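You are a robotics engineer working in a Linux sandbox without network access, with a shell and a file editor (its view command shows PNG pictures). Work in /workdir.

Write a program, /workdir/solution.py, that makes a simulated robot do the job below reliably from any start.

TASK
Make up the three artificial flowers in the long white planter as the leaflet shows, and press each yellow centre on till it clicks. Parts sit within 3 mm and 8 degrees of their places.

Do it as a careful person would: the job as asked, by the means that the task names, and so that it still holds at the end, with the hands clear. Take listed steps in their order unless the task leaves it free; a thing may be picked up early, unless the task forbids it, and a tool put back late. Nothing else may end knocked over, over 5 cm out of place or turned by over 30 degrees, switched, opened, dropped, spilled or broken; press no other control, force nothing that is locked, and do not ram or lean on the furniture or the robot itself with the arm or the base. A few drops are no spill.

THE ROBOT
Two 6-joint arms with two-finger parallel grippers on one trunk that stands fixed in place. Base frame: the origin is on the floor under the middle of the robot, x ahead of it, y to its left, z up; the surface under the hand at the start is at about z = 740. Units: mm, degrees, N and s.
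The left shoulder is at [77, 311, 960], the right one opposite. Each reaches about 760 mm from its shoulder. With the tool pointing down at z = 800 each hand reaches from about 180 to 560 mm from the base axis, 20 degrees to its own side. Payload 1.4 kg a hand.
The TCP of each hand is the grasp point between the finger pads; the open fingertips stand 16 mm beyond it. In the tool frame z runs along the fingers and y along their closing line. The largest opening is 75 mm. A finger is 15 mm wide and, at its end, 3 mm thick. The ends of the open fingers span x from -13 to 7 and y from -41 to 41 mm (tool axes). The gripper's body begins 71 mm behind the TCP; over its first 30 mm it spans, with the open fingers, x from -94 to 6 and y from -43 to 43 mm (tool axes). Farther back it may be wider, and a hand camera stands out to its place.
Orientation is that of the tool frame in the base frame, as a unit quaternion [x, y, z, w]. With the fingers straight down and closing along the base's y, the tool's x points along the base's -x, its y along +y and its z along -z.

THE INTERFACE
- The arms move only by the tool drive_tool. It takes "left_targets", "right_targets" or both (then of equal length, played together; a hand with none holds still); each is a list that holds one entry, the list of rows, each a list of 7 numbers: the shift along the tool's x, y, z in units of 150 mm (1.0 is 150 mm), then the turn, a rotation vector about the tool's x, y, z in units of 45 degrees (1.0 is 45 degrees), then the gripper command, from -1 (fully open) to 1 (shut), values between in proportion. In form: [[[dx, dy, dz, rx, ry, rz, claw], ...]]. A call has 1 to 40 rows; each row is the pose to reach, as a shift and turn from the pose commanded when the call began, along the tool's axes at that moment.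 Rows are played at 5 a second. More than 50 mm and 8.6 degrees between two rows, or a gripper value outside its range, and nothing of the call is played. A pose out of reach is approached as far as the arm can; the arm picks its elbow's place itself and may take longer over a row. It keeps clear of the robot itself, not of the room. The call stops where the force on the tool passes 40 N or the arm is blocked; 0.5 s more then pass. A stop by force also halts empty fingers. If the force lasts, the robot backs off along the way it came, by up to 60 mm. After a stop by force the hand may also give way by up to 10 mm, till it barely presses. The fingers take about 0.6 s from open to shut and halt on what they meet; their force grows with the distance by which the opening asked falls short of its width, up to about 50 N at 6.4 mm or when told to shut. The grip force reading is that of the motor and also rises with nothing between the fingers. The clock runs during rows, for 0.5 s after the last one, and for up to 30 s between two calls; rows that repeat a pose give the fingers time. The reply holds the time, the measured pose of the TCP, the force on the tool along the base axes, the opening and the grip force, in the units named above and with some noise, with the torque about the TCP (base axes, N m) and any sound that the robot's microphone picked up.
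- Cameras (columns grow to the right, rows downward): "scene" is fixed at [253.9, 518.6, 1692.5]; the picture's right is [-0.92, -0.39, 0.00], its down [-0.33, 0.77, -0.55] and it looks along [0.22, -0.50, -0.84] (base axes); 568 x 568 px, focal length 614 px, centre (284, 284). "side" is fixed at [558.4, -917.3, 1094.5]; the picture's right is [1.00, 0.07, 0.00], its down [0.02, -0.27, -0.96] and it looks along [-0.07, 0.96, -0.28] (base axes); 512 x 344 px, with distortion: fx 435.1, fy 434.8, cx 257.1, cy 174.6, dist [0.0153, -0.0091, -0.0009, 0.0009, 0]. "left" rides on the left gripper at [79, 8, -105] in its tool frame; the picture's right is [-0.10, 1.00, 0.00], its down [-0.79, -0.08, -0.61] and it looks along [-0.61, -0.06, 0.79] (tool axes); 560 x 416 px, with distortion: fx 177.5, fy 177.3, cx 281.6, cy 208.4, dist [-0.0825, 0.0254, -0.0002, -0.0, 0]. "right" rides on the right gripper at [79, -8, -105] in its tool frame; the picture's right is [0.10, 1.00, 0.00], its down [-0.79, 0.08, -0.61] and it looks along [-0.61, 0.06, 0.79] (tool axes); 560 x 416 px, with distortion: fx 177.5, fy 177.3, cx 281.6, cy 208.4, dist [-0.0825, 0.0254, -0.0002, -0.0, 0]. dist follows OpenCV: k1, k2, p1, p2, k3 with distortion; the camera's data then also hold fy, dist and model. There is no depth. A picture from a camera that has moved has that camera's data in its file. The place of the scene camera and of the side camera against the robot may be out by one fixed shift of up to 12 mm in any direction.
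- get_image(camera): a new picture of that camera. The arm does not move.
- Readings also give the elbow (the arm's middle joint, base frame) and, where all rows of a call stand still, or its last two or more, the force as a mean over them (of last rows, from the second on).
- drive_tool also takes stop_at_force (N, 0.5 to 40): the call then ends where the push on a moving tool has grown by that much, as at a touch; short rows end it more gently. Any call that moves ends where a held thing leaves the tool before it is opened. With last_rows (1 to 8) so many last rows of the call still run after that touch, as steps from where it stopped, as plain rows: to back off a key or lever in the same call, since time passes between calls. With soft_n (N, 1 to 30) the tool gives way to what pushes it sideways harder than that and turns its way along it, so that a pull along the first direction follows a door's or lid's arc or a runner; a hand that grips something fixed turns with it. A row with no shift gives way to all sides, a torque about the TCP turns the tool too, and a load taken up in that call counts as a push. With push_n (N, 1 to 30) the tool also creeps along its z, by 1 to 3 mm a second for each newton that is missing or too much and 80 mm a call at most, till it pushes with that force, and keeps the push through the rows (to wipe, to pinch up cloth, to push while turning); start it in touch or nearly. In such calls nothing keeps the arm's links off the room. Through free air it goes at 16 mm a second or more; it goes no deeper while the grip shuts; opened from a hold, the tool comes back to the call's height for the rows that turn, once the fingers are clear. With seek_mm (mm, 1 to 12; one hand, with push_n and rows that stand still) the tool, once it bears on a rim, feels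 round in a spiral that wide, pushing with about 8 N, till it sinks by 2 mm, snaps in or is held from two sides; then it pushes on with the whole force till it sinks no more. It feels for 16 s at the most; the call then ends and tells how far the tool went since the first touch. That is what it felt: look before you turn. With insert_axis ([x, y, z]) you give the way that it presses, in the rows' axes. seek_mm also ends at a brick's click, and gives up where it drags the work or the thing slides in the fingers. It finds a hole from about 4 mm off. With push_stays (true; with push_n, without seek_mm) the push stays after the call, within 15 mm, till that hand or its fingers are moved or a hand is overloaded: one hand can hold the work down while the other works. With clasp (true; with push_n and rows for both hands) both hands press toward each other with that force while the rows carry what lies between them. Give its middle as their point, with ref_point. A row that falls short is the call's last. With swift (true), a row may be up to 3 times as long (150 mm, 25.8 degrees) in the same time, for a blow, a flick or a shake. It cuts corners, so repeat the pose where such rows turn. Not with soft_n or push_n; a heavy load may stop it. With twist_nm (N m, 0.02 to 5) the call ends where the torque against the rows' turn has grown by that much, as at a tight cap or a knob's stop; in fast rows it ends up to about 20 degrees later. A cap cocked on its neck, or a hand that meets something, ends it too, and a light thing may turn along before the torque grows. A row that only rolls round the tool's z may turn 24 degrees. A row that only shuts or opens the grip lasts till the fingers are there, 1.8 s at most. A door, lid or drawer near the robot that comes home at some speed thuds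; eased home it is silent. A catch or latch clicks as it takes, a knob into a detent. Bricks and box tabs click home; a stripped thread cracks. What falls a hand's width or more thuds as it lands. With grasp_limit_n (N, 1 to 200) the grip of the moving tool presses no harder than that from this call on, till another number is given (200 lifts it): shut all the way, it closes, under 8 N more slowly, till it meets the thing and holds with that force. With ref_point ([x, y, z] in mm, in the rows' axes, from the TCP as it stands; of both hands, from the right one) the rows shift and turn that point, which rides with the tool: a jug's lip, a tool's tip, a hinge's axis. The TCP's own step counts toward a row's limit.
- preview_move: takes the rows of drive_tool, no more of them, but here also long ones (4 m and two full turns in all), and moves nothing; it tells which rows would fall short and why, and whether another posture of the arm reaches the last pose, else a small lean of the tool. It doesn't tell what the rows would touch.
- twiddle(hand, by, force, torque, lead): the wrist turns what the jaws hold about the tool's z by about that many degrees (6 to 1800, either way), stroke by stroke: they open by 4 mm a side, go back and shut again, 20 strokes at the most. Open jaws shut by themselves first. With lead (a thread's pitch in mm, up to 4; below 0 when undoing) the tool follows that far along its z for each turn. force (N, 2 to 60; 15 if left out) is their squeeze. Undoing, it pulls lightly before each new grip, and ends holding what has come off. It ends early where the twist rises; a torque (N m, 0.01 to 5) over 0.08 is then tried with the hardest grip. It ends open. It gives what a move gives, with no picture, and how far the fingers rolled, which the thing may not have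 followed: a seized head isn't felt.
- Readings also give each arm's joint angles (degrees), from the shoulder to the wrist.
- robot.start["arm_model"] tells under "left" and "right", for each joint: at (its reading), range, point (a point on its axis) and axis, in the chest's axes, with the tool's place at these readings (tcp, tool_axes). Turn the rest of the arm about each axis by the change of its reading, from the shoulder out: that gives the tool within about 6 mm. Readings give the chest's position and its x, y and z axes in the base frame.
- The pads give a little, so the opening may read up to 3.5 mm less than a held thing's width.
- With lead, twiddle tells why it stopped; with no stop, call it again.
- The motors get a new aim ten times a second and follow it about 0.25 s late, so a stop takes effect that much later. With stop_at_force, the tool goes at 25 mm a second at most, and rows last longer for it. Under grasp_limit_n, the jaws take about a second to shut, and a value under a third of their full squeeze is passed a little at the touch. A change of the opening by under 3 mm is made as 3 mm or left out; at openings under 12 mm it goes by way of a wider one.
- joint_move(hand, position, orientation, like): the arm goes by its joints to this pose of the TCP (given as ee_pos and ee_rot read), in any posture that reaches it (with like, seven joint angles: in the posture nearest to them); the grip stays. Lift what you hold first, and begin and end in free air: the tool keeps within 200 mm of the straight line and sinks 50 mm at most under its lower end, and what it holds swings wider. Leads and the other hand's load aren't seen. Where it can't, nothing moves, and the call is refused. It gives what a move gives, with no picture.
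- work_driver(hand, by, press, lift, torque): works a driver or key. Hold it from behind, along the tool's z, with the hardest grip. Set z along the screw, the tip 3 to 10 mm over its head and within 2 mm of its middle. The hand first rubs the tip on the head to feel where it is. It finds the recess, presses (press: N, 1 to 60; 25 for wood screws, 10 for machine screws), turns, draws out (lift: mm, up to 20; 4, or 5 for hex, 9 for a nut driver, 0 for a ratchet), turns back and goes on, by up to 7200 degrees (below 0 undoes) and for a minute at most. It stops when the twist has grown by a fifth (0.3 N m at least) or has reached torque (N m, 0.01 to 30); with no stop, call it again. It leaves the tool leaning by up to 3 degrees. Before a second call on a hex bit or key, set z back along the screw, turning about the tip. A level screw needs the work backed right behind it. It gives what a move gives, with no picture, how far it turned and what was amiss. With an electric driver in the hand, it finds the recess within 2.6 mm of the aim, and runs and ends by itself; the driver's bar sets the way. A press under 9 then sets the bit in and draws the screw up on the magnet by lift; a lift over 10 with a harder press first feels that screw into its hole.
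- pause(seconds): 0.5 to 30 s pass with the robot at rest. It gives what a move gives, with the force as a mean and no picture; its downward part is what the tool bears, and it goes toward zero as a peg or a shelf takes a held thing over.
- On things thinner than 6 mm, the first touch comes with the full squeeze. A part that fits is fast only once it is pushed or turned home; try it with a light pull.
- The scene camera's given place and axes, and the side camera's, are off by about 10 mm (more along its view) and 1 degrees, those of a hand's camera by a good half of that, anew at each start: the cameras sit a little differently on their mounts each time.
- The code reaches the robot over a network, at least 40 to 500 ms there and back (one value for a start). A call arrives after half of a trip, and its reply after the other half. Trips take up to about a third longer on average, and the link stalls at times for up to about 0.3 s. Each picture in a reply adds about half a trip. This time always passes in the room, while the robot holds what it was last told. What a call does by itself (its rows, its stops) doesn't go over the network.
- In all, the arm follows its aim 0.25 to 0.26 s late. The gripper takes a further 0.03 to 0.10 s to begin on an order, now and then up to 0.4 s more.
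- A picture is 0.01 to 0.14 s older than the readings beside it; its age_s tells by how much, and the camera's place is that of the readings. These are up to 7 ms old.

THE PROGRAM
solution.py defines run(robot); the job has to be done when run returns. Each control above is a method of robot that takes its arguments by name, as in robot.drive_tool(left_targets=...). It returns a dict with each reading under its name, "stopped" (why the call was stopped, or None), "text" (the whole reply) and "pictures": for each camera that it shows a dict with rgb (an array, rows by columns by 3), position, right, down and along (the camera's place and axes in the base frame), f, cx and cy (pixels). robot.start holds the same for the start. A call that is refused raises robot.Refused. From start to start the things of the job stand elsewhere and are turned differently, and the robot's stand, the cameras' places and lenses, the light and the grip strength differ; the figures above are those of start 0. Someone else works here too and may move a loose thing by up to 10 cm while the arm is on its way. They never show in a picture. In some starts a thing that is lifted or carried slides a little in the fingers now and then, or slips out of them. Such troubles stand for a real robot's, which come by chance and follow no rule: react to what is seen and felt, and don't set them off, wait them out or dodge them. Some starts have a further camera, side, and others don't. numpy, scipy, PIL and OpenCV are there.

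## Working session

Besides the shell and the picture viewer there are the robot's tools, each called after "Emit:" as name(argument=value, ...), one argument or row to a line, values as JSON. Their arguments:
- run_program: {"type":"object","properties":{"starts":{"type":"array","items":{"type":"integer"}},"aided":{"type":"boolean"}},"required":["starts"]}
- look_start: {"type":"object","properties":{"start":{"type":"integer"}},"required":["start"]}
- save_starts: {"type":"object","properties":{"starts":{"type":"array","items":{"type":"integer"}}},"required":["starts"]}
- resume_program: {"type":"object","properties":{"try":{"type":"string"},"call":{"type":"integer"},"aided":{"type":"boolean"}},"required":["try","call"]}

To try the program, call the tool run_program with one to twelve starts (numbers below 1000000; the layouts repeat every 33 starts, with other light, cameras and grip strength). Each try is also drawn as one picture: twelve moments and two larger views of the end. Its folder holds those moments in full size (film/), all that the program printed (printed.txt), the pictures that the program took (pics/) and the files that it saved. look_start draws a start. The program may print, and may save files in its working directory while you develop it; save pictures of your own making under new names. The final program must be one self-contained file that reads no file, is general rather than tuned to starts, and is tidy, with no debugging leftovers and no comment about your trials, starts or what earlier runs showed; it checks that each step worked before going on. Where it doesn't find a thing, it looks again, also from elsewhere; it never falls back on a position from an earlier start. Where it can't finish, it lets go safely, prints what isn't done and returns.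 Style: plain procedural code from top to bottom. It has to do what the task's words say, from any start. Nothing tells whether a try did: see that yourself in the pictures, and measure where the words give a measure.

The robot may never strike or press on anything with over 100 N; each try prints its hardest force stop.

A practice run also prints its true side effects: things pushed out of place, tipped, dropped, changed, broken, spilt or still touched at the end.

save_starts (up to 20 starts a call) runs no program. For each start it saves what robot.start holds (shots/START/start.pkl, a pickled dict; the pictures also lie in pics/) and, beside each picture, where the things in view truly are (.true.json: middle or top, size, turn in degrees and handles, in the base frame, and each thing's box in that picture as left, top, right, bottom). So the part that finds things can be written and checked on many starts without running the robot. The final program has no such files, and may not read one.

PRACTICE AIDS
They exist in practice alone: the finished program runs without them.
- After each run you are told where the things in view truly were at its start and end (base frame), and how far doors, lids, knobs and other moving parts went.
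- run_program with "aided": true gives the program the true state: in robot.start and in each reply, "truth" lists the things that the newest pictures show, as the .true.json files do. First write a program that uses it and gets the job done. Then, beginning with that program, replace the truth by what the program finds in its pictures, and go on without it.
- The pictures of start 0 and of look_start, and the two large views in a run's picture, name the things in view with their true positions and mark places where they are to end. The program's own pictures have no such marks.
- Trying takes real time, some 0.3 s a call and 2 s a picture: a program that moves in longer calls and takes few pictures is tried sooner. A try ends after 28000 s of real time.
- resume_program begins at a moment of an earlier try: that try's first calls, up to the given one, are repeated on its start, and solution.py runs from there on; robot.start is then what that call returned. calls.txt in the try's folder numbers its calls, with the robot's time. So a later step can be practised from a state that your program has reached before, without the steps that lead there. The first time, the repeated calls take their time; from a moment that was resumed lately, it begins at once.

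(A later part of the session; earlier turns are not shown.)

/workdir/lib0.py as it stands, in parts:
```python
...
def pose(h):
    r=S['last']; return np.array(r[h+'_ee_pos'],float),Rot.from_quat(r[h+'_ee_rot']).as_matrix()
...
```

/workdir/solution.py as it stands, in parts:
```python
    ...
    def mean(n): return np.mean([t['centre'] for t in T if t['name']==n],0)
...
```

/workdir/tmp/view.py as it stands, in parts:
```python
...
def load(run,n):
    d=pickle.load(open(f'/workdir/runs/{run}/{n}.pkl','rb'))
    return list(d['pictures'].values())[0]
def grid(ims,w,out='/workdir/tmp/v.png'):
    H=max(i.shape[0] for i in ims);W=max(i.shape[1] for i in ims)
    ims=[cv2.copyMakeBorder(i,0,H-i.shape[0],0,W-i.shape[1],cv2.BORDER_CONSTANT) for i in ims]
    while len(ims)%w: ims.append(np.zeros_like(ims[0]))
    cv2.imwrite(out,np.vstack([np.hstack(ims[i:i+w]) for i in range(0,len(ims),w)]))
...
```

View /workdir/tmp/v.png

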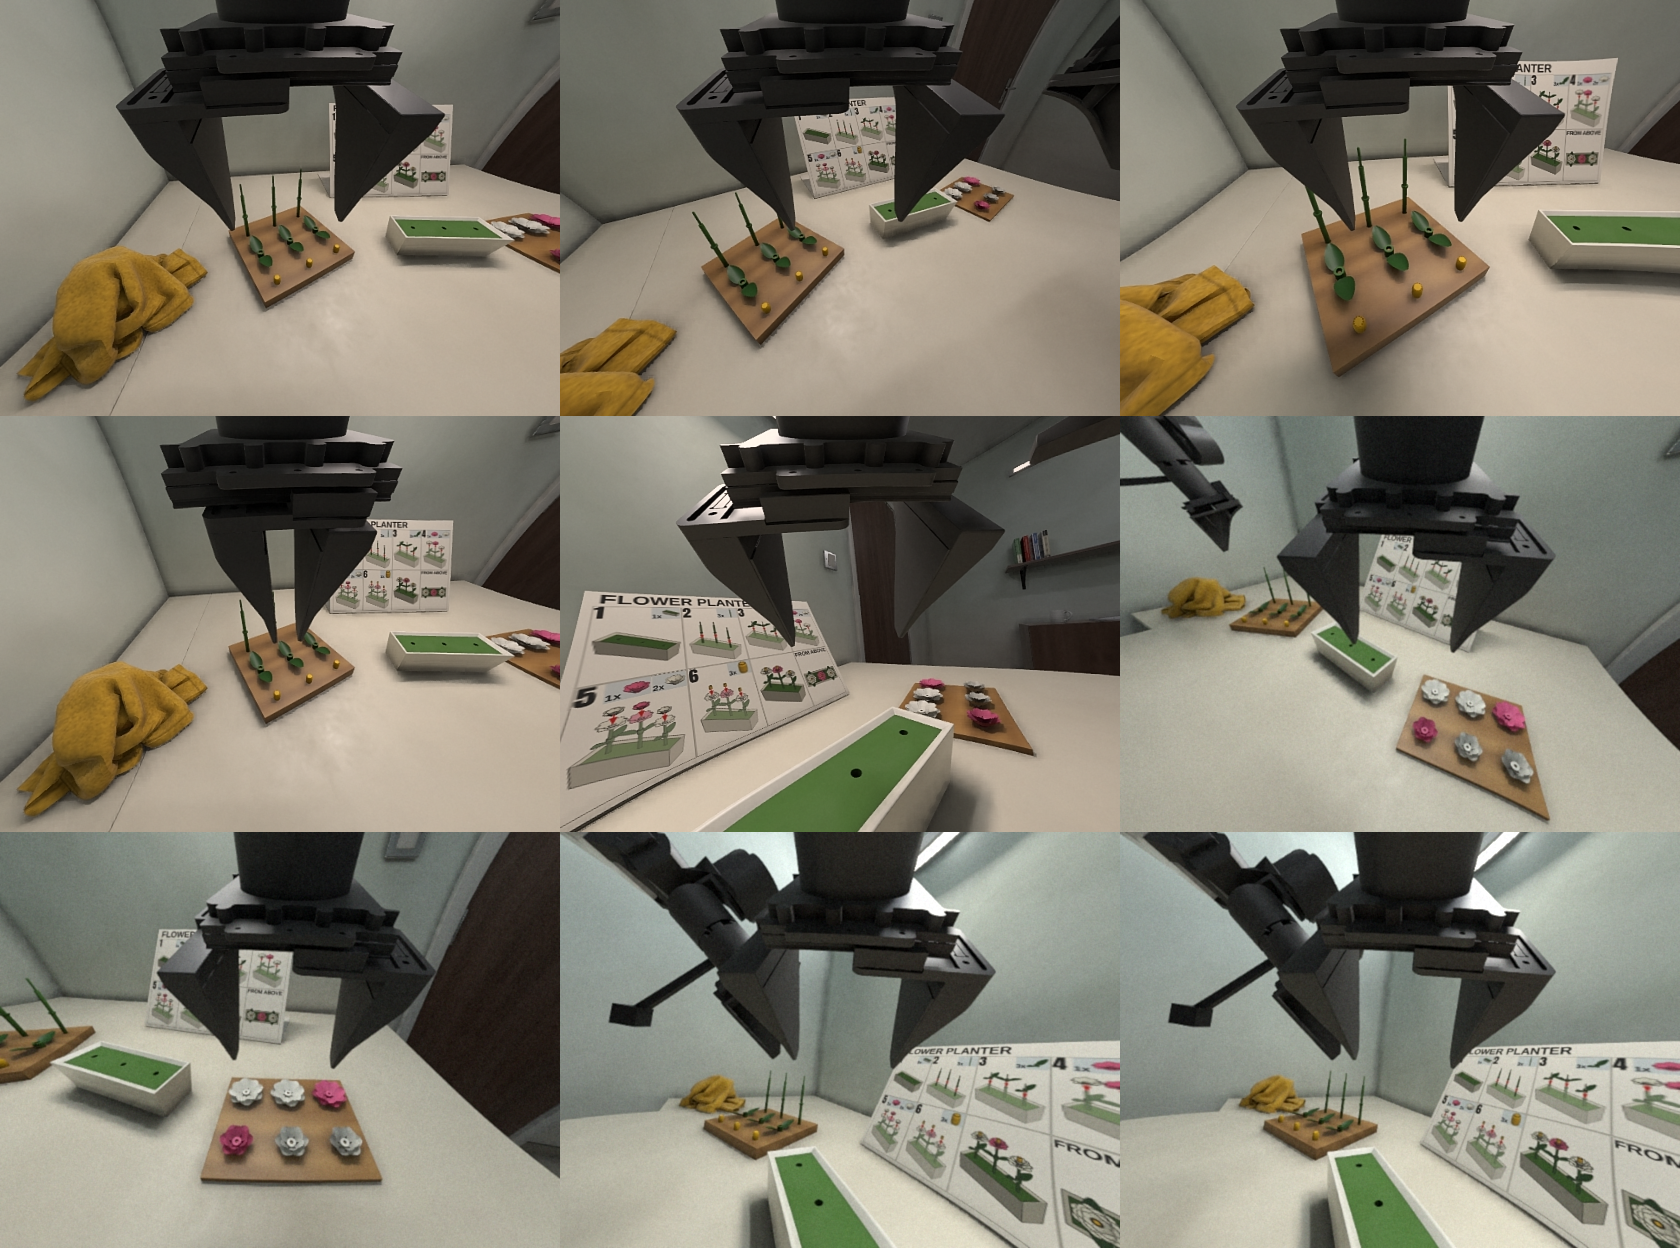

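```bash
cd /workdir/tmp; python3 - <<'E'
from cam import *
from view import grid
np.set_printoptions(linewidth=200,suppress=True,precision=2)
ims=[]
for s in range(40):
    d=pickle.load(open(f'../shots/{s}/start.pkl','rb')); out=[]
    for h in('left','right'):
        p=d['pictures'][h]; R=Rot.from_quat(d[h+'_ee_rot']).as_matrix()
        out.append('%s al %s rt %s f %.0f %s k %s'%((R.T@(p['position']-d[h+'_ee_pos'])).round(0),R.T@p['along'],R.T@p['right'],p['f'],p['rgb'].shape[:2],p['dist'][:2]))
        if s<16: ims.append(np.ascontiguousarray(p['rgb'][::-1,::-1,::-1][0:260:2,100:460:2]))
    print(s,out[0] if s>7 else ' | '.join(out))
grid(ims,8)
E
```

```text
0 [  79.    8. -105.] al [-0.61 -0.06  0.79] rt [-0.1  1.  -0. ] f 178 (416, 560) k [-0.08  0.03] | [  79.   -7. -105.] al [-0.61  0.06  0.79] rt [0.1 1.  0. ] f 178 (416, 560) k [-0.08  0.03]
1 [  79.    7. -105.] al [-0.61 -0.06  0.79] rt [-0.1  1.  -0. ] f 178 (416, 560) k [-0.08  0.03] | [  79.   -8. -105.] al [-0.61  0.06  0.79] rt [0.1 1.  0. ] f 178 (416, 560) k [-0.08  0.03]
2 [  80.    7. -105.] al [-0.61 -0.06  0.79] rt [-0.1  1.   0. ] f 178 (416, 560) k [-0.08  0.03] | [  80.   -8. -105.] al [-0.61  0.06  0.79] rt [0.1 1.  0. ] f 178 (416, 560) k [-0.08  0.03]
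3 [  79.    8. -105.] al [-0.61 -0.06  0.79] rt [-0.1  1.  -0. ] f 178 (416, 560) k [-0.08  0.03] | [  80.   -8. -104.] al [-0.61  0.06  0.79] rt [0.1 1.  0. ] f 178 (416, 560) k [-0.08  0.03]
4 [  79.    8. -105.] al [-0.61 -0.06  0.79] rt [-0.1  1.   0. ] f 178 (416, 560) k [-0.08  0.03] | [  79.   -7. -105.] al [-0.61  0.06  0.79] rt [ 0.1  1.  -0. ] f 178 (416, 560) k [-0.08  0.03]
5 [  79.    7. -105.] al [-0.61 -0.06  0.79] rt [-0.1  1.  -0. ] f 178 (416, 560) k [-0.08  0.03] | [  80.   -8. -105.] al [-0.61  0.06  0.79] rt [ 0.1  1.  -0. ] f 178 (416, 560) k [-0.08  0.03]
6 [  79.    7. -105.] al [-0.61 -0.06  0.79] rt [-0.1  1.  -0. ] f 178 (416, 560) k [-0.08  0.03] | [  79.   -8. -105.] al [-0.61  0.06  0.79] rt [0.1 1.  0. ] f 178 (416, 560) k [-0.08  0.03]
7 [  80.    8. -105.] al [-0.61 -0.06  0.79] rt [-0.1  1.  -0. ] f 178 (416, 560) k [-0.08  0.03] | [  80.   -7. -105.] al [-0.61  0.06  0.79] rt [0.1 1.  0. ] f 178 (416, 560) k [-0.08  0.03]
8 [  79.    8. -106.] al [-0.61 -0.06  0.79] rt [-0.1  1.  -0. ] f 178 (416, 560) k [-0.08  0.03]
9 [  80.    8. -105.] al [-0.61 -0.06  0.79] rt [-0.1  1.   0. ] f 178 (416, 560) k [-0.08  0.03]
10 [  79.    7. -105.] al [-0.61 -0.06  0.79] rt [-0.1  1.   0. ] f 178 (416, 560) k [-0.08  0.03]
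11 [  80.    8. -105.] al [-0.61 -0.06  0.79] rt [-0.1  1.  -0. ] f 178 (416, 560) k [-0.08  0.03]
12 [  79.    8. -105.] al [-0.61 -0.06  0.79] rt [-0.1  1.  -0. ] f 178 (416, 560) k [-0.08  0.03]
13 [  79.    8. -105.] al [-0.61 -0.06  0.79] rt [-0.1  1.   0. ] f 178 (416, 560) k [-0.08  0.03]
14 [  79.    8. -105.] al [-0.61 -0.06  0.79] rt [-0.1  1.   0. ] f 178 (416, 560) k [-0.08  0.03]
15 [  79.    8. -105.] al [-0.61 -0.06  0.79] rt [-0.1  1.   0. ] f 178 (416, 560) k [-0.08  0.03]
16 [  79.    8. -105.] al [-0.61 -0.06  0.79] rt [-0.1  1.  -0. ] f 178 (416, 560) k [-0.08  0.03]
17 [  79.    7. -105.] al [-0.61 -0.06  0.79] rt [-0.1  1.  -0. ] f 178 (416, 560) k [-0.08  0.03]
18 [  79.    7. -105.] al [-0.61 -0.06  0.79] rt [-0.1  1.   0. ] f 178 (416, 560) k [-0.08  0.03]
19 [  80.    8. -105.] al [-0.61 -0.06  0.79] rt [-0.1  1.   0. ] f 178 (416, 560) k [-0.08  0.03]
20 [  79.    8. -105.] al [-0.61 -0.06  0.79] rt [-0.1  1.  -0. ] f 178 (416, 560) k [-0.08  0.03]
21 [  80.    8. -105.] al [-0.61 -0.06  0.79] rt [-0.1  1.  -0. ] f 178 (416, 560) k [-0.08  0.03]
22 [  80.    8. -105.] al [-0.61 -0.06  0.79] rt [-0.1  1.  -0. ] f 178 (416, 560) k [-0.08  0.03]
23 [  80.    8. -105.] al [-0.61 -0.06  0.79] rt [-0.1  1.   0. ] f 178 (416, 560) k [-0.08  0.03]
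24 [  80.    8. -105.] al [-0.61 -0.06  0.79] rt [-0.1  1.  -0. ] f 178 (416, 560) k [-0.08  0.03]
25 [  80.    8. -105.] al [-0.61 -0.06  0.79] rt [-0.1  1.   0. ] f 178 (416, 560) k [-0.08  0.03]
26 [  79.    8. -105.] al [-0.61 -0.06  0.79] rt [-0.1  1.   0. ] f 178 (416, 560) k [-0.08  0.03]
27 [  79.    7. -105.] al [-0.61 -0.06  0.79] rt [-0.1  1.  -0. ] f 178 (416, 560) k [-0.08  0.03]
28 [  79.    7. -105.] al [-0.61 -0.06  0.79] rt [-0.1  1.  -0. ] f 178 (416, 560) k [-0.08  0.03]
29 [  79.    7. -105.] al [-0.61 -0.06  0.79] rt [-0.1   0.99 -0.  ] f 178 (416, 560) k [-0.08  0.03]
30 [  80.    8. -105.] al [-0.61 -0.06  0.79] rt [-0.1  1.   0. ] f 178 (416, 560) k [-0.08  0.03]
31 [  79.    7. -105.] al [-0.61 -0.06  0.79] rt [-0.1  1.   0. ] f 178 (416, 560) k [-0.08  0.03]
32 [  80.    8. -105.] al [-0.61 -0.06  0.79] rt [-0.1  1.   0. ] f 178 (416, 560) k [-0.08  0.03]
33 [  79.    8. -105.] al [-0.61 -0.06  0.79] rt [-0.1  1.   0. ] f 178 (416, 560) k [-0.08  0.03]
34 [  79.    8. -105.] al [-0.61 -0.06  0.79] rt [-0.1  1.   0. ] f 178 (416, 560) k [-0.08  0.03]
35 [  79.    8. -105.] al [-0.61 -0.06  0.79] rt [-0.1  1.   0. ] f 178 (416, 560) k [-0.08  0.03]
36 [  79.    7. -105.] al [-0.61 -0.06  0.79] rt [-0.1  1.   0. ] f 178 (416, 560) k [-0.08  0.03]
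37 [  79.    8. -105.] al [-0.61 -0.06  0.79] rt [-0.1  1.  -0. ] f 178 (416, 560) k [-0.08  0.03]
38 [  79.    7. -105.] al [-0.61 -0.06  0.79] rt [-0.1  1.   0. ] f 178 (416, 560) k [-0.08  0.03]
39 [  80.    8. -105.] al [-0.61 -0.06  0.79] rt [-0.1  1.  -0. ] f 178 (416, 560) k [-0.08  0.03]
```

View /workdir/tmp/v.png

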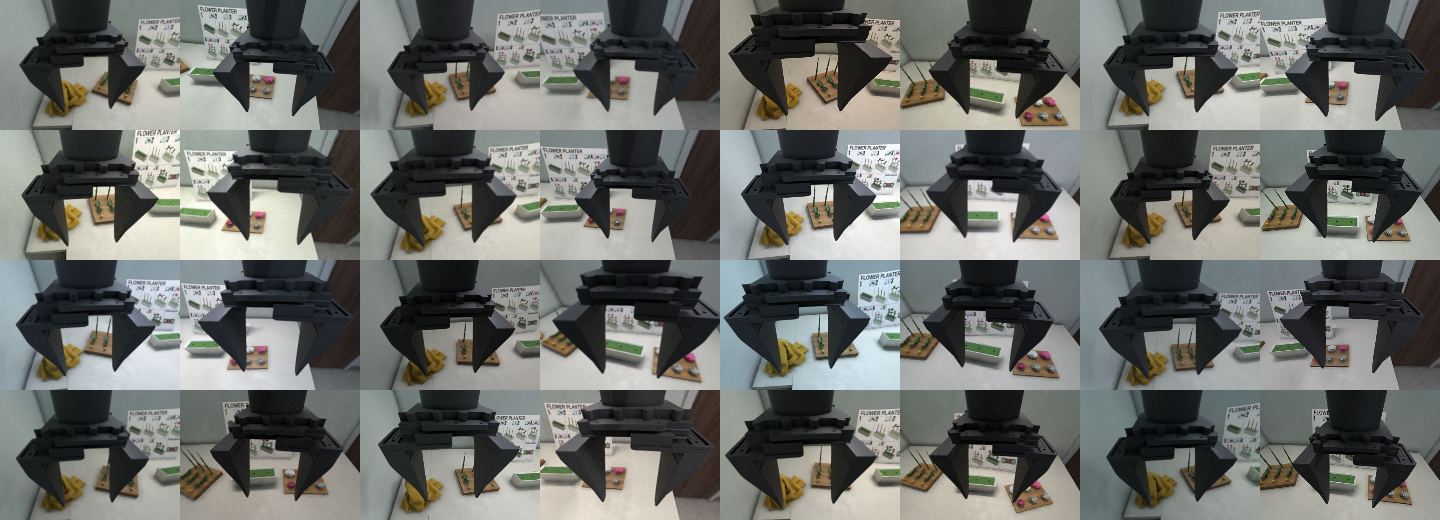

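```bash
cd /workdir/tmp; python3 - <<'E'
from view import *
D=pickle.load(open('../runs/008_start2/D.pkl','rb'))['D']
D0=pickle.load(open('../runs/008_start0/D.pkl','rb'))['D']
def z(p,b,k=3):
    im=p['rgb'][::-1,::-1,::-1][b[1]:b[3],b[0]:b[2]]
    im=(255*(im/255.)**0.6).astype('u1')
    return cv2.resize(im,None,fx=k,fy=k,interpolation=cv2.INTER_CUBIC)
s=pickle.load(open('../shots/3/start.pkl','rb'))['pictures']['side']
A=z(D['lg0.0']['pic'],(150,50,430,250)); B=z(D0['rother1']['pic'],(0,50,280,250))
grid([A,B],2)
E
```

```text
(no output)
```

View /workdir/tmp/v.png

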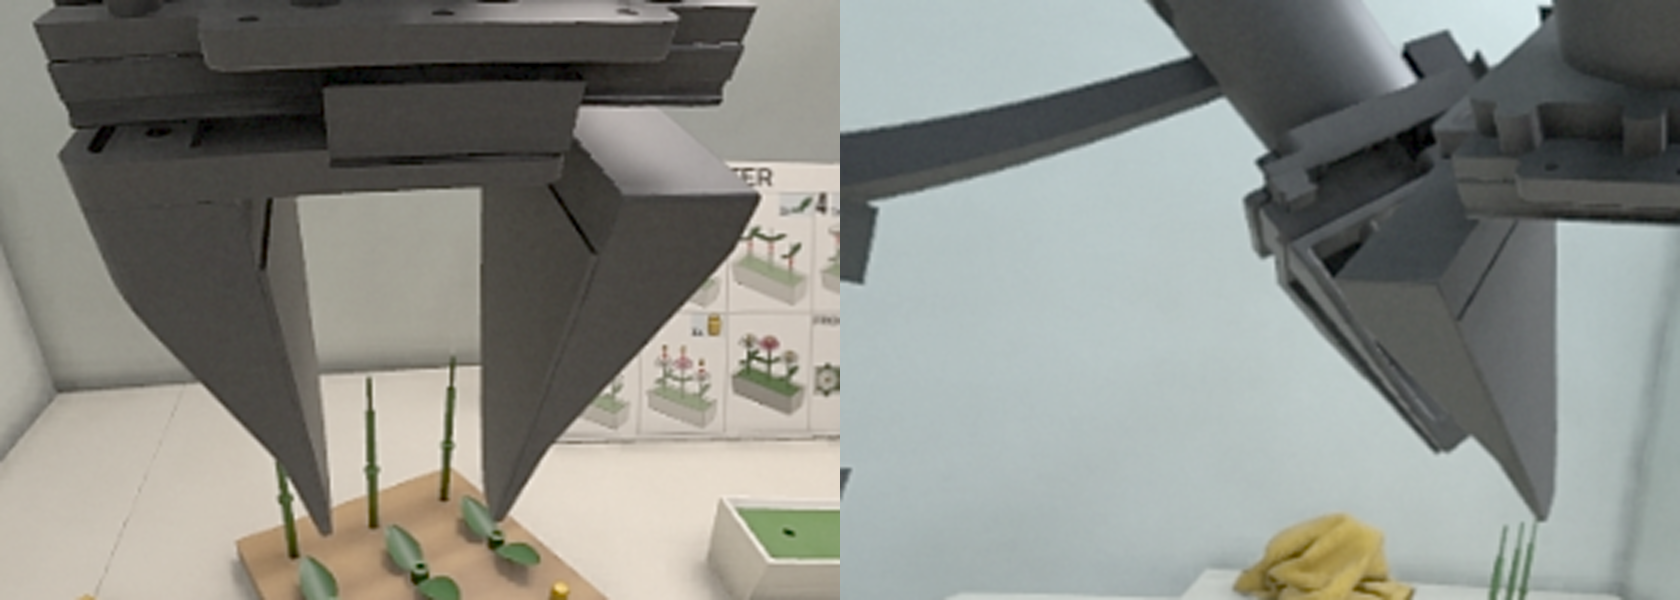

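```bash
mkdir -p /workdir/src; cd /workdir/src; cat > a_geom.py <<'E'
import cv2
import numpy as np
from scipy.ndimage import gaussian_filter1d, map_coordinates
from scipy.spatial.transform import Rotation

UP = np.array([0.0, 0.0, 1.0])
DRIVEN = [0, 1, 3, 4, 5, 6]          # the six real joints among the seven readings


# ---------------------------------------------------------------- geometry

def unit(v):
    return v / np.linalg.norm(v, axis=-1, keepdims=True)


def turn(vector):
    """Rotation matrix of a rotation vector in degrees."""
    return cv2.Rodrigues(np.radians(np.asarray(vector, float)))[0]


def turn_of(matrix):
    return np.degrees(Rotation.from_matrix(matrix).as_rotvec())


def along(yaw):
    return np.array([np.cos(np.radians(yaw)), np.sin(np.radians(yaw)), 0.0])


def bearing(v):
    return np.degrees(np.arctan2(v[1], v[0]))


def wrap(angle, period=360.0):
    return (angle + period / 2) % period - period / 2


def attitude(heading, pitch):
    """Tool axes with level jaws, the fingers raised by pitch from straight down."""
    return turn([0, 0, heading]) @ turn([0, -pitch, 0]) @ np.diag([-1.0, 1.0, -1.0])


def placed(pose, points):
    """Points of a thing that stands at pose (x, y, yaw), in the base frame."""
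    return np.asarray(points, float) @ turn([0, 0, pose[2]]).T + [pose[0], pose[1], 0.0]


def forward(arm, q):
    """Tool position, tool axes, and the Jacobians (per degree) of position and turn."""
    model = arm["model"]
    rot, shift, points, axes = np.eye(3), arm["chest"].copy(), [], []
    for angle, i in zip(q, DRIVEN):
        axis, point = unit(np.array(model["axis"][i])), np.array(model["point"][i])
        points.append(rot @ point + shift)
        axes.append(rot @ axis)
        step = turn(axis * (angle - model["at"][i]))
        shift = shift + rot @ (point - step @ point)
        rot = rot @ step
    tcp = rot @ model["tcp"] + shift
    axes = np.array(axes)
    return tcp, rot @ arm["tool_axes"], np.radians(np.cross(axes, tcp - np.array(points))).T, axes.T


def inverse(arm, tcp, axes, q):
    """Joint angles near q for a tool pose, and by how much they miss it."""
    q = np.array(q, float)
    for _ in range(60):
        at, rot, jp, jr = forward(arm, q)
        miss = np.r_[tcp - at, 3.0 * turn_of(axes @ rot.T)]
        if np.linalg.norm(miss) < 0.003:
            break
        jac = np.vstack([jp, 3.0 * jr])
        step = np.linalg.solve(jac.T @ jac + 0.005 * np.eye(6), jac.T @ miss)
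        q = np.clip(q + step * min(1.0, 12.0 / np.abs(step).max()), *arm["limits"].T)
    return q, np.linalg.norm(miss)


# ---------------------------------------------------------------- pictures

def make_view(picture):
    rgb = picture["rgb"].astype(np.float32)
    fy = picture.get("fy", picture["f"])
    return {"rgb": rgb, "soft": cv2.GaussianBlur(rgb, (0, 0), 0.8),
            "f": np.array([picture["f"], fy]), "c": np.array([picture["cx"], picture["cy"]]),
            "dist": np.array(picture.get("dist", np.zeros(5)), float),
            "at": np.array(picture["position"], float),
            "axes": np.array([picture["right"], picture["down"], picture["along"]], float).T}


def project(view, points):
    """Pixels of base-frame points; points behind or far beside the camera land outside."""
    local = (np.asarray(points, float) - view["at"]) @ view["axes"]
    depth = np.maximum(local[..., 2], 1.0)
    x, y = local[..., 0] / depth, local[..., 1] / depth
    k1, k2, p1, p2, k3 = view["dist"]
    r2 = np.minimum(x * x + y * y, 9.0)
    gain = 1 + r2 * (k1 + r2 * (k2 + r2 * k3))
    u = x * gain + 2 * p1 * x * y + p2 * (r2 + 2 * x * x)
    v = y * gain + 2 * p2 * x * y + p1 * (r2 + 2 * y * y)
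    pixels = np.stack([u, v], -1) * view["f"] + view["c"]
    return np.where(local[..., 2:] > 1.0, pixels, -1e4)


def rays(view, pixels):
    """Unit directions, in the base frame, through pixels."""
    (fx, fy), (cx, cy) = view["f"], view["c"]
    matrix = np.array([[fx, 0, cx], [0, fy, cy], [0, 0, 1.0]])
    flat = cv2.undistortPointsIter(np.asarray(pixels, float).reshape(-1, 1, 2), matrix, view["dist"],
                                   None, None, (cv2.TERM_CRITERIA_COUNT, 25, 0))[:, 0]
    out = unit(np.c_[flat, np.ones(len(flat))] @ view["axes"].T)
    return out.reshape(np.shape(pixels)[:-1] + (3,))


def on_level(view, pixels, z):
    way = rays(view, pixels)
    return view["at"] + way * ((z - view["at"][2]) / way[..., 2:])


def in_picture(view, pixels, margin=3):
    height, width = view["rgb"].shape[:2]
    return ((pixels >= margin) & (pixels <= [width - 1 - margin, height - 1 - margin])).all(-1)


def sample(image, pixels):
    where = [pixels[..., 1], pixels[..., 0]]
    if image.ndim == 2:
        return map_coordinates(image, where, order=1, mode="nearest")
    return np.stack([map_coordinates(image[..., k], where, order=1, mode="nearest")
                     for k in range(image.shape[2])], -1)


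def ramp(x, low, high):
    return np.clip((x - low) / (high - low), 0.0, 1.0)
E
cd ../tmp; cat > t1.py <<'E'
import sys,pickle; sys.path.insert(0,'../src')
from a_geom import *
from view import grid
np.set_printoptions(linewidth=200,suppress=True,precision=2)
def fingertips(view):
    soft=view['soft']; grey=soft.mean(2); 
    chroma=(soft.max(2)-soft.min(2))
    h,w=grey.shape; cx,cy=np.round(view['c']).astype(int)
    body=np.median(grey[h-50:h-5,cx-15:cx+15]); bright=np.percentile(grey[cy-90:cy,cx-90:cx+90],80)
    dark=(grey<body+0.3*(bright-body))&(soft[...,1]-soft[...,2]<0.22*grey+2)&(soft[...,0]-soft[...,2]<0.3*grey+3)
    dark[:cy-60]=0; dark[:,:cx-110]=0; dark[:,cx+110:]=0
    dark=cv2.morphologyEx(dark.astype('u1'),cv2.MORPH_OPEN,np.ones((3,3),'u1'))
    n,lab=cv2.connectedComponents(dark); m=lab==np.bincount(lab[h-50:h-5,cx-15:cx+15].ravel(),minlength=2)[1:].argmax()+1
    ys,xs=np.nonzero(m); tips=[]
    for side in(xs<cx,xs>=cx):
        y=ys[side].min(); x=xs[side][ys[side]<=y+1].mean()
        # width of the wedge row by row
        rows=np.arange(y+2,y+12); L=[];R=[]
        for r in rows:
            run=np.nonzero(m[r,int(x)-14:int(x)+15])[0]+int(x)-14
            e=[]
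            for c,s in((run.min(),-1),(run.max(),1)):
                t=np.arange(-1,4.01,.25); p=sample(grey,np.c_[c+s*t,np.full(len(t),r)]); half=(min(p[0],grey[y+14,int(x)-5:int(x)+6].min())+p[-1])/2
                k=max(np.argmax(p>half),1); e.append(c+s*np.interp(half,p[k-1:k+1],t[k-1:k+1]))
            L.append(e[0]);R.append(e[1])
        mid=np.polyfit(rows,(np.array(L)+R)/2,1)
        t=np.arange(y+4,y-7,-.25); p=sample(grey,np.c_[np.polyval(mid,t),t]); half=(p[0]+np.median(p[-8:]))/2
        k=max(np.argmax(p>half),1); yt=np.interp(half,p[k-1:k+1],t[k-1:k+1])
        tips.append([np.polyval(mid,yt),yt])
    return np.array(tips)
if __name__=='__main__':
    ims=[];O=[]
    for s in range(40):
        d=pickle.load(open(f'../shots/{s}/start.pkl','rb'))
        for h in('left','right'):
            v=make_view(d['pictures'][h]); R=Rot=Rotation.from_quat(d[h+'_ee_rot']).as_matrix()
            t=fingertips(v); r=rays(v,t)@R; c=R.T@(v['at']-d[h+'_ee_pos'])
            # rays scaled to unit depth in the xz plane
            k=77.0/(r[1,1]/np.hypot(r[1,0],r[1,2])-r[0,1]/np.hypot(r[0,0],r[0,2]))
            P=np.array([c+k*x/np.hypot(x[0],x[2]) for x in r]); O.append(np.r_[P.mean(0),np.degrees(np.linalg.norm((P[1]-P[0])[[0,2]])/77)])
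            for q in t:
                im=cv2.getRectSubPix(d['pictures'][h]['rgb'],(15,15),tuple(q)); im=cv2.resize(im[:,:,::-1],None,fx=4,fy=4); im[29:31,29:31]=(0,0,255); ims.append(im)
    O=np.array(O); print(O.mean(0),O.std(0),O.min(0),O.max(0)); print(np.median(O[0::2],0),np.median(O[1::2],0)); grid(ims,20)
    for s in(0,2,8,14,31):
        D=pickle.load(open(f'../runs/008_start{s}/D.pkl','rb'))['D']
        for h in('left','right'):
            out=[]
            for n in('survey0','g0.0','g0.6'):
                d=D[h[0]+n]; v=make_view(d['pic']); R=Rotation.from_quat(d['st'][h+'_ee_rot']).as_matrix()
                try: r=rays(v,fingertips(v))@R; out.append((d['st'][h+'_width'],(r[1,1]/np.hypot(r[1,0],r[1,2])-r[0,1]/np.hypot(r[0,0],r[0,2]))))
                except Exception as e: pass
            out=np.array(out); k=np.polyfit(out[:2,1],out[:2,0],1); print(s,h,out[:,0],k)
E
python3 t1.py
```

```text
Traceback (most recent call last):
  File "/workdir/tmp/t1.py", line 37, in <module>
    t=fingertips(v); r=rays(v,t)@R; c=R.T@(v['at']-d[h+'_ee_pos'])
  File "/workdir/tmp/t1.py", line 22, in fingertips
    for c,s in((run.min(),-1),(run.max(),1)):
                ~~~~~~~^^
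ValueError: zero-size array to reduction operation minimum which has no identity
```

View /workdir/tmp/v.png

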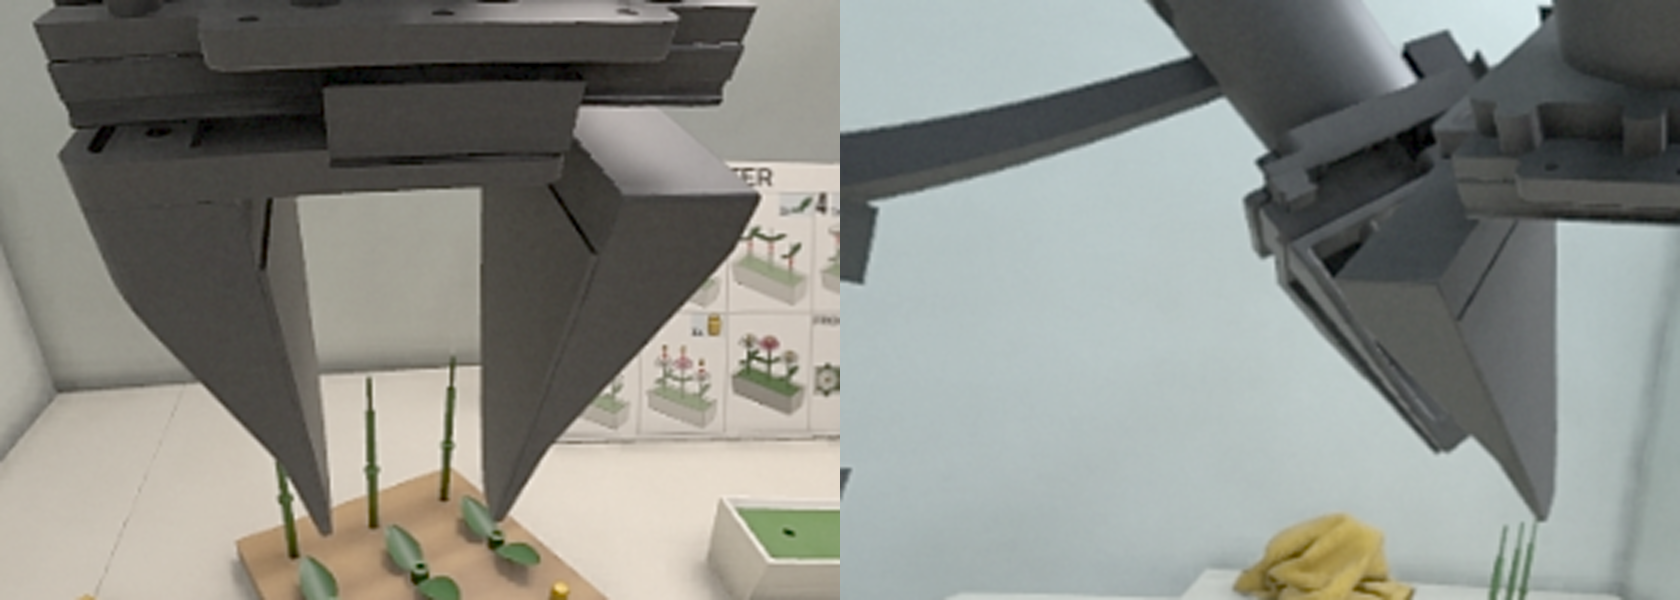

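```bash
cd /workdir/tmp; sed -i 's/            t=fingertips(v); r=rays/            try: t=fingertips(v)\n            except Exception: print("fail",s,h); continue\n            r=rays/' t1.py; sed -i 's/print(np.median(O\[0::2\],0),np.median(O\[1::2\],0))/print(np.median(O,0),np.percentile(O,[16,84],axis=0))/' t1.py; python3 t1.py
```

```text
fail 35 right
[ 7.59 -1.96 12.18  0.42] [6.34 4.05 9.56 0.44] [ -2.86 -16.71 -28.01   0.  ] [31.1   6.2  25.56  3.06]
[ 6.32 -1.49 13.64  0.29] [[ 1.87 -5.37  6.87  0.09]
 [12.7   1.71 19.91  0.71]]
0 left [75.  37.9 15. ] [138.85   0.44]
0 right [75.  37.9 15. ] [152.13  -3.53]
2 left [75.  38.1 14.9] [130.04  -5.19]
2 right [75.  36.9 14.9] [142.11  -3.57]
8 left [75. 38. 15.] [139.44  -3.55]
8 right [75. 38. 15.] [131.92  -3.35]
14 left [75.  38.1 15. ] [136.65  -4.27]
14 right [75.  38.1 15. ] [145.67  -2.79]
31 left [74.9 37.1 14.8] [150.87  -4.03]
31 right [74.9 37.1 14.8] [144.64  -3.15]
```

View /workdir/tmp/v.png

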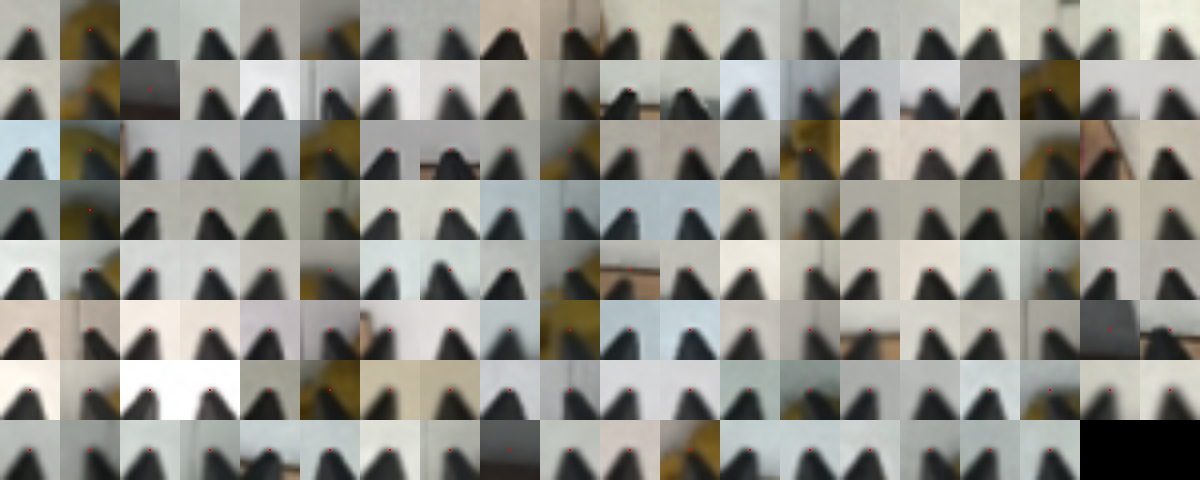

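```bash
cd /workdir/src; cat > b_see.py <<'E'


def balance(view, white):
    """Takes the camera's colour cast out and adds how green, wooden and so on each pixel is."""
    for key in ("rgb", "soft"):
        view[key] = view[key] * (white.mean() / white).astype(np.float32)
    r, g, b = np.moveaxis(view["soft"], -1, 0)
    warm = (r - b) / (r + 8)
    view["green"] = ramp((g - np.maximum(r, b)) / (g + 8), 0.05, 0.16)
    view["yellow"] = ramp((g - b) / (g + 8), 0.52, 0.68) * ramp((r - g) / (r + 8), -0.05, 0.03)
    view["pink"] = ramp((r - g) / (r + 8), 0.3, 0.42) * ramp((b - g) / (r + 8), 0.0, 0.08)
    view["wood"] = (ramp(warm, 0.16, 0.3) * ramp((r - g) / (r + 8), 0.04, 0.12) * ramp(r, 35, 55)
                    * ramp((g - b) / (g + 8), 0.04, 0.14) * (1 - view["yellow"]))


def outline(kind, pose, eye):
    """Points round a thing's coloured face as seen from eye, with their outward directions."""
    thing = THINGS[kind]
    eye = turn([0, 0, -pose[2]]) @ (eye - [pose[0], pose[1], 0.0])
    sides = [(0, 1), (1, 1), (0, -1), (1, -1)]
    reach, level = [], []
    for axis, sign in sides:
        half, z = thing["half"][axis], thing["top"]
        if kind == "planter":
            rim = thing["rim"][axis]
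            half = min(half, rim + (rim - sign * eye[axis]) * (RIM_Z - z) / max(eye[2] - RIM_Z, 5.0))
        elif sign * eye[axis] > half:
            z = TABLE_Z
        reach.append(half)
        level.append(z)
    points, outward = [], []
    for k, (axis, sign) in enumerate(sides):
        low, high = -reach[3 - axis] + 5, reach[1 - axis] - 5
        side = np.zeros((max(int((high - low) / 4), 2), 3))
        side[:, axis], side[:, 2] = sign * reach[k], level[k]
        side[:, 1 - axis] = np.linspace(low, high, len(side))
        points.append(side)
        outward.append(np.tile(sign * np.eye(3)[axis], (len(side), 1)))
    return np.vstack(points), np.vstack(outward)


def peak(values):
    """Index, with its fraction, and height of the highest value in each row."""
    k = np.clip(values.argmax(1), 1, values.shape[1] - 2)
    a, b, c = (values[np.arange(len(k)), k + d] for d in (-1, 0, 1))
    return k + np.clip(0.5 * (a - c) / np.minimum(a - 2 * b + c, -1e-6), -1, 1), b


def find_outline(view, kind, pose, reach):
    """Where the outline's points really are in the picture: (points, pixels, normals)."""
    points, outward = outline(kind, pose, view["at"])
    pixels = project(view, placed(pose, points))
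    tangent = unit(project(view, placed(pose, points + np.cross(UP, outward))) - pixels + 1e-9)
    normal = np.c_[tangent[:, 1], -tangent[:, 0]]
    normal *= np.sign(((project(view, placed(pose, points + outward)) - pixels) * normal).sum(1))[:, None]
    steps = np.arange(-reach - 2, reach + 2.01, 0.5)
    line = pixels[:, None] + steps[:, None] * normal[:, None]
    colour = sample(view[THINGS[kind]["colour"]], line)
    blue = sample(view["soft"][..., 2], line)
    inside, outside = slice(0, -8), slice(8, None)
    fits = colour[:, inside] * (1 - colour[:, outside]) * ramp(blue[:, outside] / (blue[:, inside] + 5), 1.1, 1.4)
    rise = blue[:, 5:-3] - blue[:, 3:-5]
    index, strength = peak(rise * (gaussian_filter1d(fits, 1.5, axis=1) if reach > 3 else fits.max(1)[:, None]))
    found = pixels + (index * 0.5 - reach)[:, None] * normal
    good = (strength > 4) & (fits.max(1) > 0.4) & in_picture(view, found, 5) & (index > 0.5) & (index < 4 * reach - 0.5)
    return points[good], found[good], normal[good], int(in_picture(view, pixels, 5).sum())


def search(view, kind):
    """Best match (x, y, yaw) of a thing's coloured face anywhere on the table, and its score."""
    thing, cell = THINGS[kind], 4.0
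    xs, ys = np.arange(250, 860, cell), np.arange(*thing["side"], cell)
    grid = np.stack([*np.meshgrid(xs, ys, indexing="ij"), np.full((len(xs), len(ys)), thing["top"])], -1)
    pixels = project(view, grid)
    seen = in_picture(view, pixels)
    value = (sample(view[thing["colour"]], pixels) * seen).astype(np.float32)
    offsets = np.stack(np.meshgrid(*[np.arange(-44, 45) * cell] * 2, indexing="ij"), -1)
    best = (-1.0, None)
    for yaw in np.arange(-45, 46, 5.0) + thing["yaw"]:
        beyond = (np.abs(offsets @ turn([0, 0, yaw])[:2, :2]) - thing["half"]).max(-1)
        face, band = beyond < 0, (beyond > 4) & (beyond < 28)
        score = cv2.filter2D(value, -1, (face / face.sum() - band / band.sum()).astype(np.float32),
                             borderType=cv2.BORDER_CONSTANT)
        i, j = np.unravel_index(score.argmax(), score.shape)
        if score[i, j] > best[0]:
            best = (score[i, j], np.array([xs[i], ys[j], yaw]))
    return best[1], best[0]
E
cat > c0_const.py <<'E'
TABLE_Z, RIM_Z = 740.0, 801.0
THINGS = {
    "planter": {"half": [101.5, 31.0], "rim": [102.5, 32.5], "top": 796.5, "colour": "green", "yaw": -90, "side": (-350, 300)},
    "stem board": {"half": [100.0, 105.0], "top": 762.0, "colour": "wood", "yaw": 0, "side": (0, 650)},
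    "ring board": {"half": [80.0, 110.0], "top": 748.0, "colour": "wood", "yaw": 0, "side": (-650, -30)},
}
E
cd ../tmp; cat > t2.py <<'E'
import sys,pickle
for f in('a_geom','c0_const','b_see'): exec(open(f'../src/{f}.py').read())
from view import grid
from scipy.optimize import least_squares
np.set_printoptions(linewidth=200,suppress=True,precision=2)
def mv(v,x):
    w=dict(v); w['at']=v['at']+x[:3]; w['axes']=turn(x[3:])@v['axes']; return w
def fit(v,kind,pose):
    x=np.zeros(6)
    for reach in(16,12,8,5,3,2):
        P,U,N,tot=find_outline(mv(v,x),kind,pose,reach)
        if len(P)<10: return None
        W=placed(pose,P)
        x=least_squares(lambda x:np.r_[((project(mv(v,x),W)-U)*N).sum(1),x/[30,30,15,6,6,6]],x,loss='cauchy',f_scale=reach/4).x
    r=((project(mv(v,x),W)-U)*N).sum(1)
    return x,P,U,N,r,tot
if __name__=='__main__':
  ims=[];OBS=[]
  for s in(0,2,8,14,31):
    F=pickle.load(open(f'../runs/008_start{s}/D.pkl','rb')); D=F['D']
    for h in 'lr':
        white=np.median(D[h+'survey0']['pic']['rgb'][20:100,200:360].reshape(-1,3),0)
        for n in 'survey0 survey1 b0 b1 b2 b3 p0 p1 p2 p3 p4'.split():
            v=make_view(D[h+n]['pic']); balance(v,white)
            for kind in (['planter'] if n[0]!='b' else [])+([{'l':'stem board','r':'ring board'}[h]] if n[0]!='p' else []):
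                pose,sc=search(v,kind); o=fit(v,kind,pose)
                if o is None: print(s,h,n,kind,'none',sc); continue
                x,P,U,N,r,tot=o
                inl=(abs(r)<1).sum()
                if inl<0.6*tot or sc<0.4: print(s,h,n,kind,pose,'%.2f'%sc,x,inl,len(P),tot,'%.2f'%np.median(abs(r)))
                else: OBS.append((s,h,n,kind,pose,x,v))
                if n in('b0','p1') and s in(0,2,8):
                    im=np.clip(v['rgb'][:,:,::-1],0,255).astype('u1').copy()
                    for u in project(mv(v,x),placed(pose,outline(kind,pose,mv(v,x)['at'])[0])): cv2.circle(im,tuple(np.round(u).astype(int).tolist()),1,(255,0,0),-1)
                    for u in U: cv2.circle(im,tuple(np.round(u).astype(int).tolist()),0,(0,0,255),-1)
                    ims.append(im[:260][::-1,::-1])
  grid(ims,3); print(len(OBS)); pickle.dump([o[:6] for o in OBS],open('obs.pkl','wb'))
E
time python3 t2.py
```

```text
0 r b0 ring board [ 534. -326.   -5.] 0.49 [31.42 21.14 38.5  -3.68  9.18 -2.34] 93 115 178 0.22
0 r b1 ring board [ 534. -322.    0.] 0.52 [14.23  5.57 29.74 -3.94  8.35  2.74] 92 103 178 0.22
0 r b2 ring board [ 538. -306.    0.] 0.55 [14.24 31.56 26.99 -6.6   6.78 -1.21] 84 89 155 0.30
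0 r b3 ring board [ 534. -310.    0.] 0.57 [-8.88 21.9   9.38 -5.45  2.   -0.51] 102 102 178 0.06
2 l b2 stem board [606. 304.  25.] 0.50 [2.66 3.18 8.82 1.31 2.7  3.14] 73 73 172 0.07
2 r b0 ring board [ 490. -330.    5.] 0.47 [21.73 13.45 31.66 -1.73  6.5  -1.61] 92 113 178 0.25
2 r b1 ring board [ 486. -330.    0.] 0.49 [ 3.25 19.9  25.98  0.21  3.31 -6.32] 87 90 173 0.23
2 r b2 ring board [ 490. -322.    5.] 0.42 [-25.84 -15.59   4.24   6.24  -1.42  -2.15] 69 72 134 0.08
2 r b3 ring board [ 474. -342.    0.] 0.42 [-15.98  46.76  -2.03  -9.99  -3.05  -6.72] 49 51 145 0.09
8 r survey1 ring board [ 518. -326.    0.] 0.49 [39.   78.26  0.67 -8.03  4.78 -9.29] 97 117 178 0.18
8 r b0 ring board [ 510. -330.    5.] 0.48 [29.7  15.94 18.62 -2.32  7.81 -2.12] 83 107 178 0.44
8 r b2 ring board [ 522. -330.   15.] 0.50 [ 25.93 -51.41  -6.16   7.03   2.3    8.75] 69 75 140 0.09
14 r b0 ring board [ 522. -362.   20.] 0.51 [31.43 16.84  2.44 -2.99  3.39 -0.19] 60 63 178 0.11
14 r b1 ring board [ 534. -354.   20.] 0.55 [-33.96 -29.25 -19.18   6.89  -9.16   0.84] 84 87 178 0.14
14 r b2 ring board [ 538. -358.   20.] 0.55 [ 34.34 -34.72  10.73   5.    10.28   1.95] 98 103 178 0.10
14 r b3 ring board [ 566. -386.   25.] 0.50 [ 40.74 -60.7   -2.66   1.12   5.51   5.51] 101 102 178 0.10
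31 l b3 stem board [514. 296.   0.] 0.49 [ 2.5   8.21  3.05  0.27  0.15 -3.36] 65 65 128 0.07
31 l p4 planter [ 510.  -26. -110.] 0.36 [-60.61  23.29   5.91  -2.06  -3.36   1.05] 113 113 116 0.09
31 r b0 ring board [ 522. -330.    0.] 0.53 [24.26 19.39 26.25 -1.08  7.58 -4.58] 84 109 178 0.27
31 r b1 ring board [ 502. -330.    0.] 0.56 [14.88 -1.08 16.45  3.85  1.23 -4.57] 60 61 153 0.08
31 r b2 ring board [ 526. -326.   10.] 0.55 [15.11  4.31 18.65 -4.36  4.73  3.44] 72 85 151 0.20
31 r b3 ring board [ 514. -326.    0.] 0.59 [-14.03  18.65   1.91  -0.8    0.71  -4.85] 104 105 178 0.05
108
real	0m13.398s
user	0m12.430s
sys	0m1.067s
```

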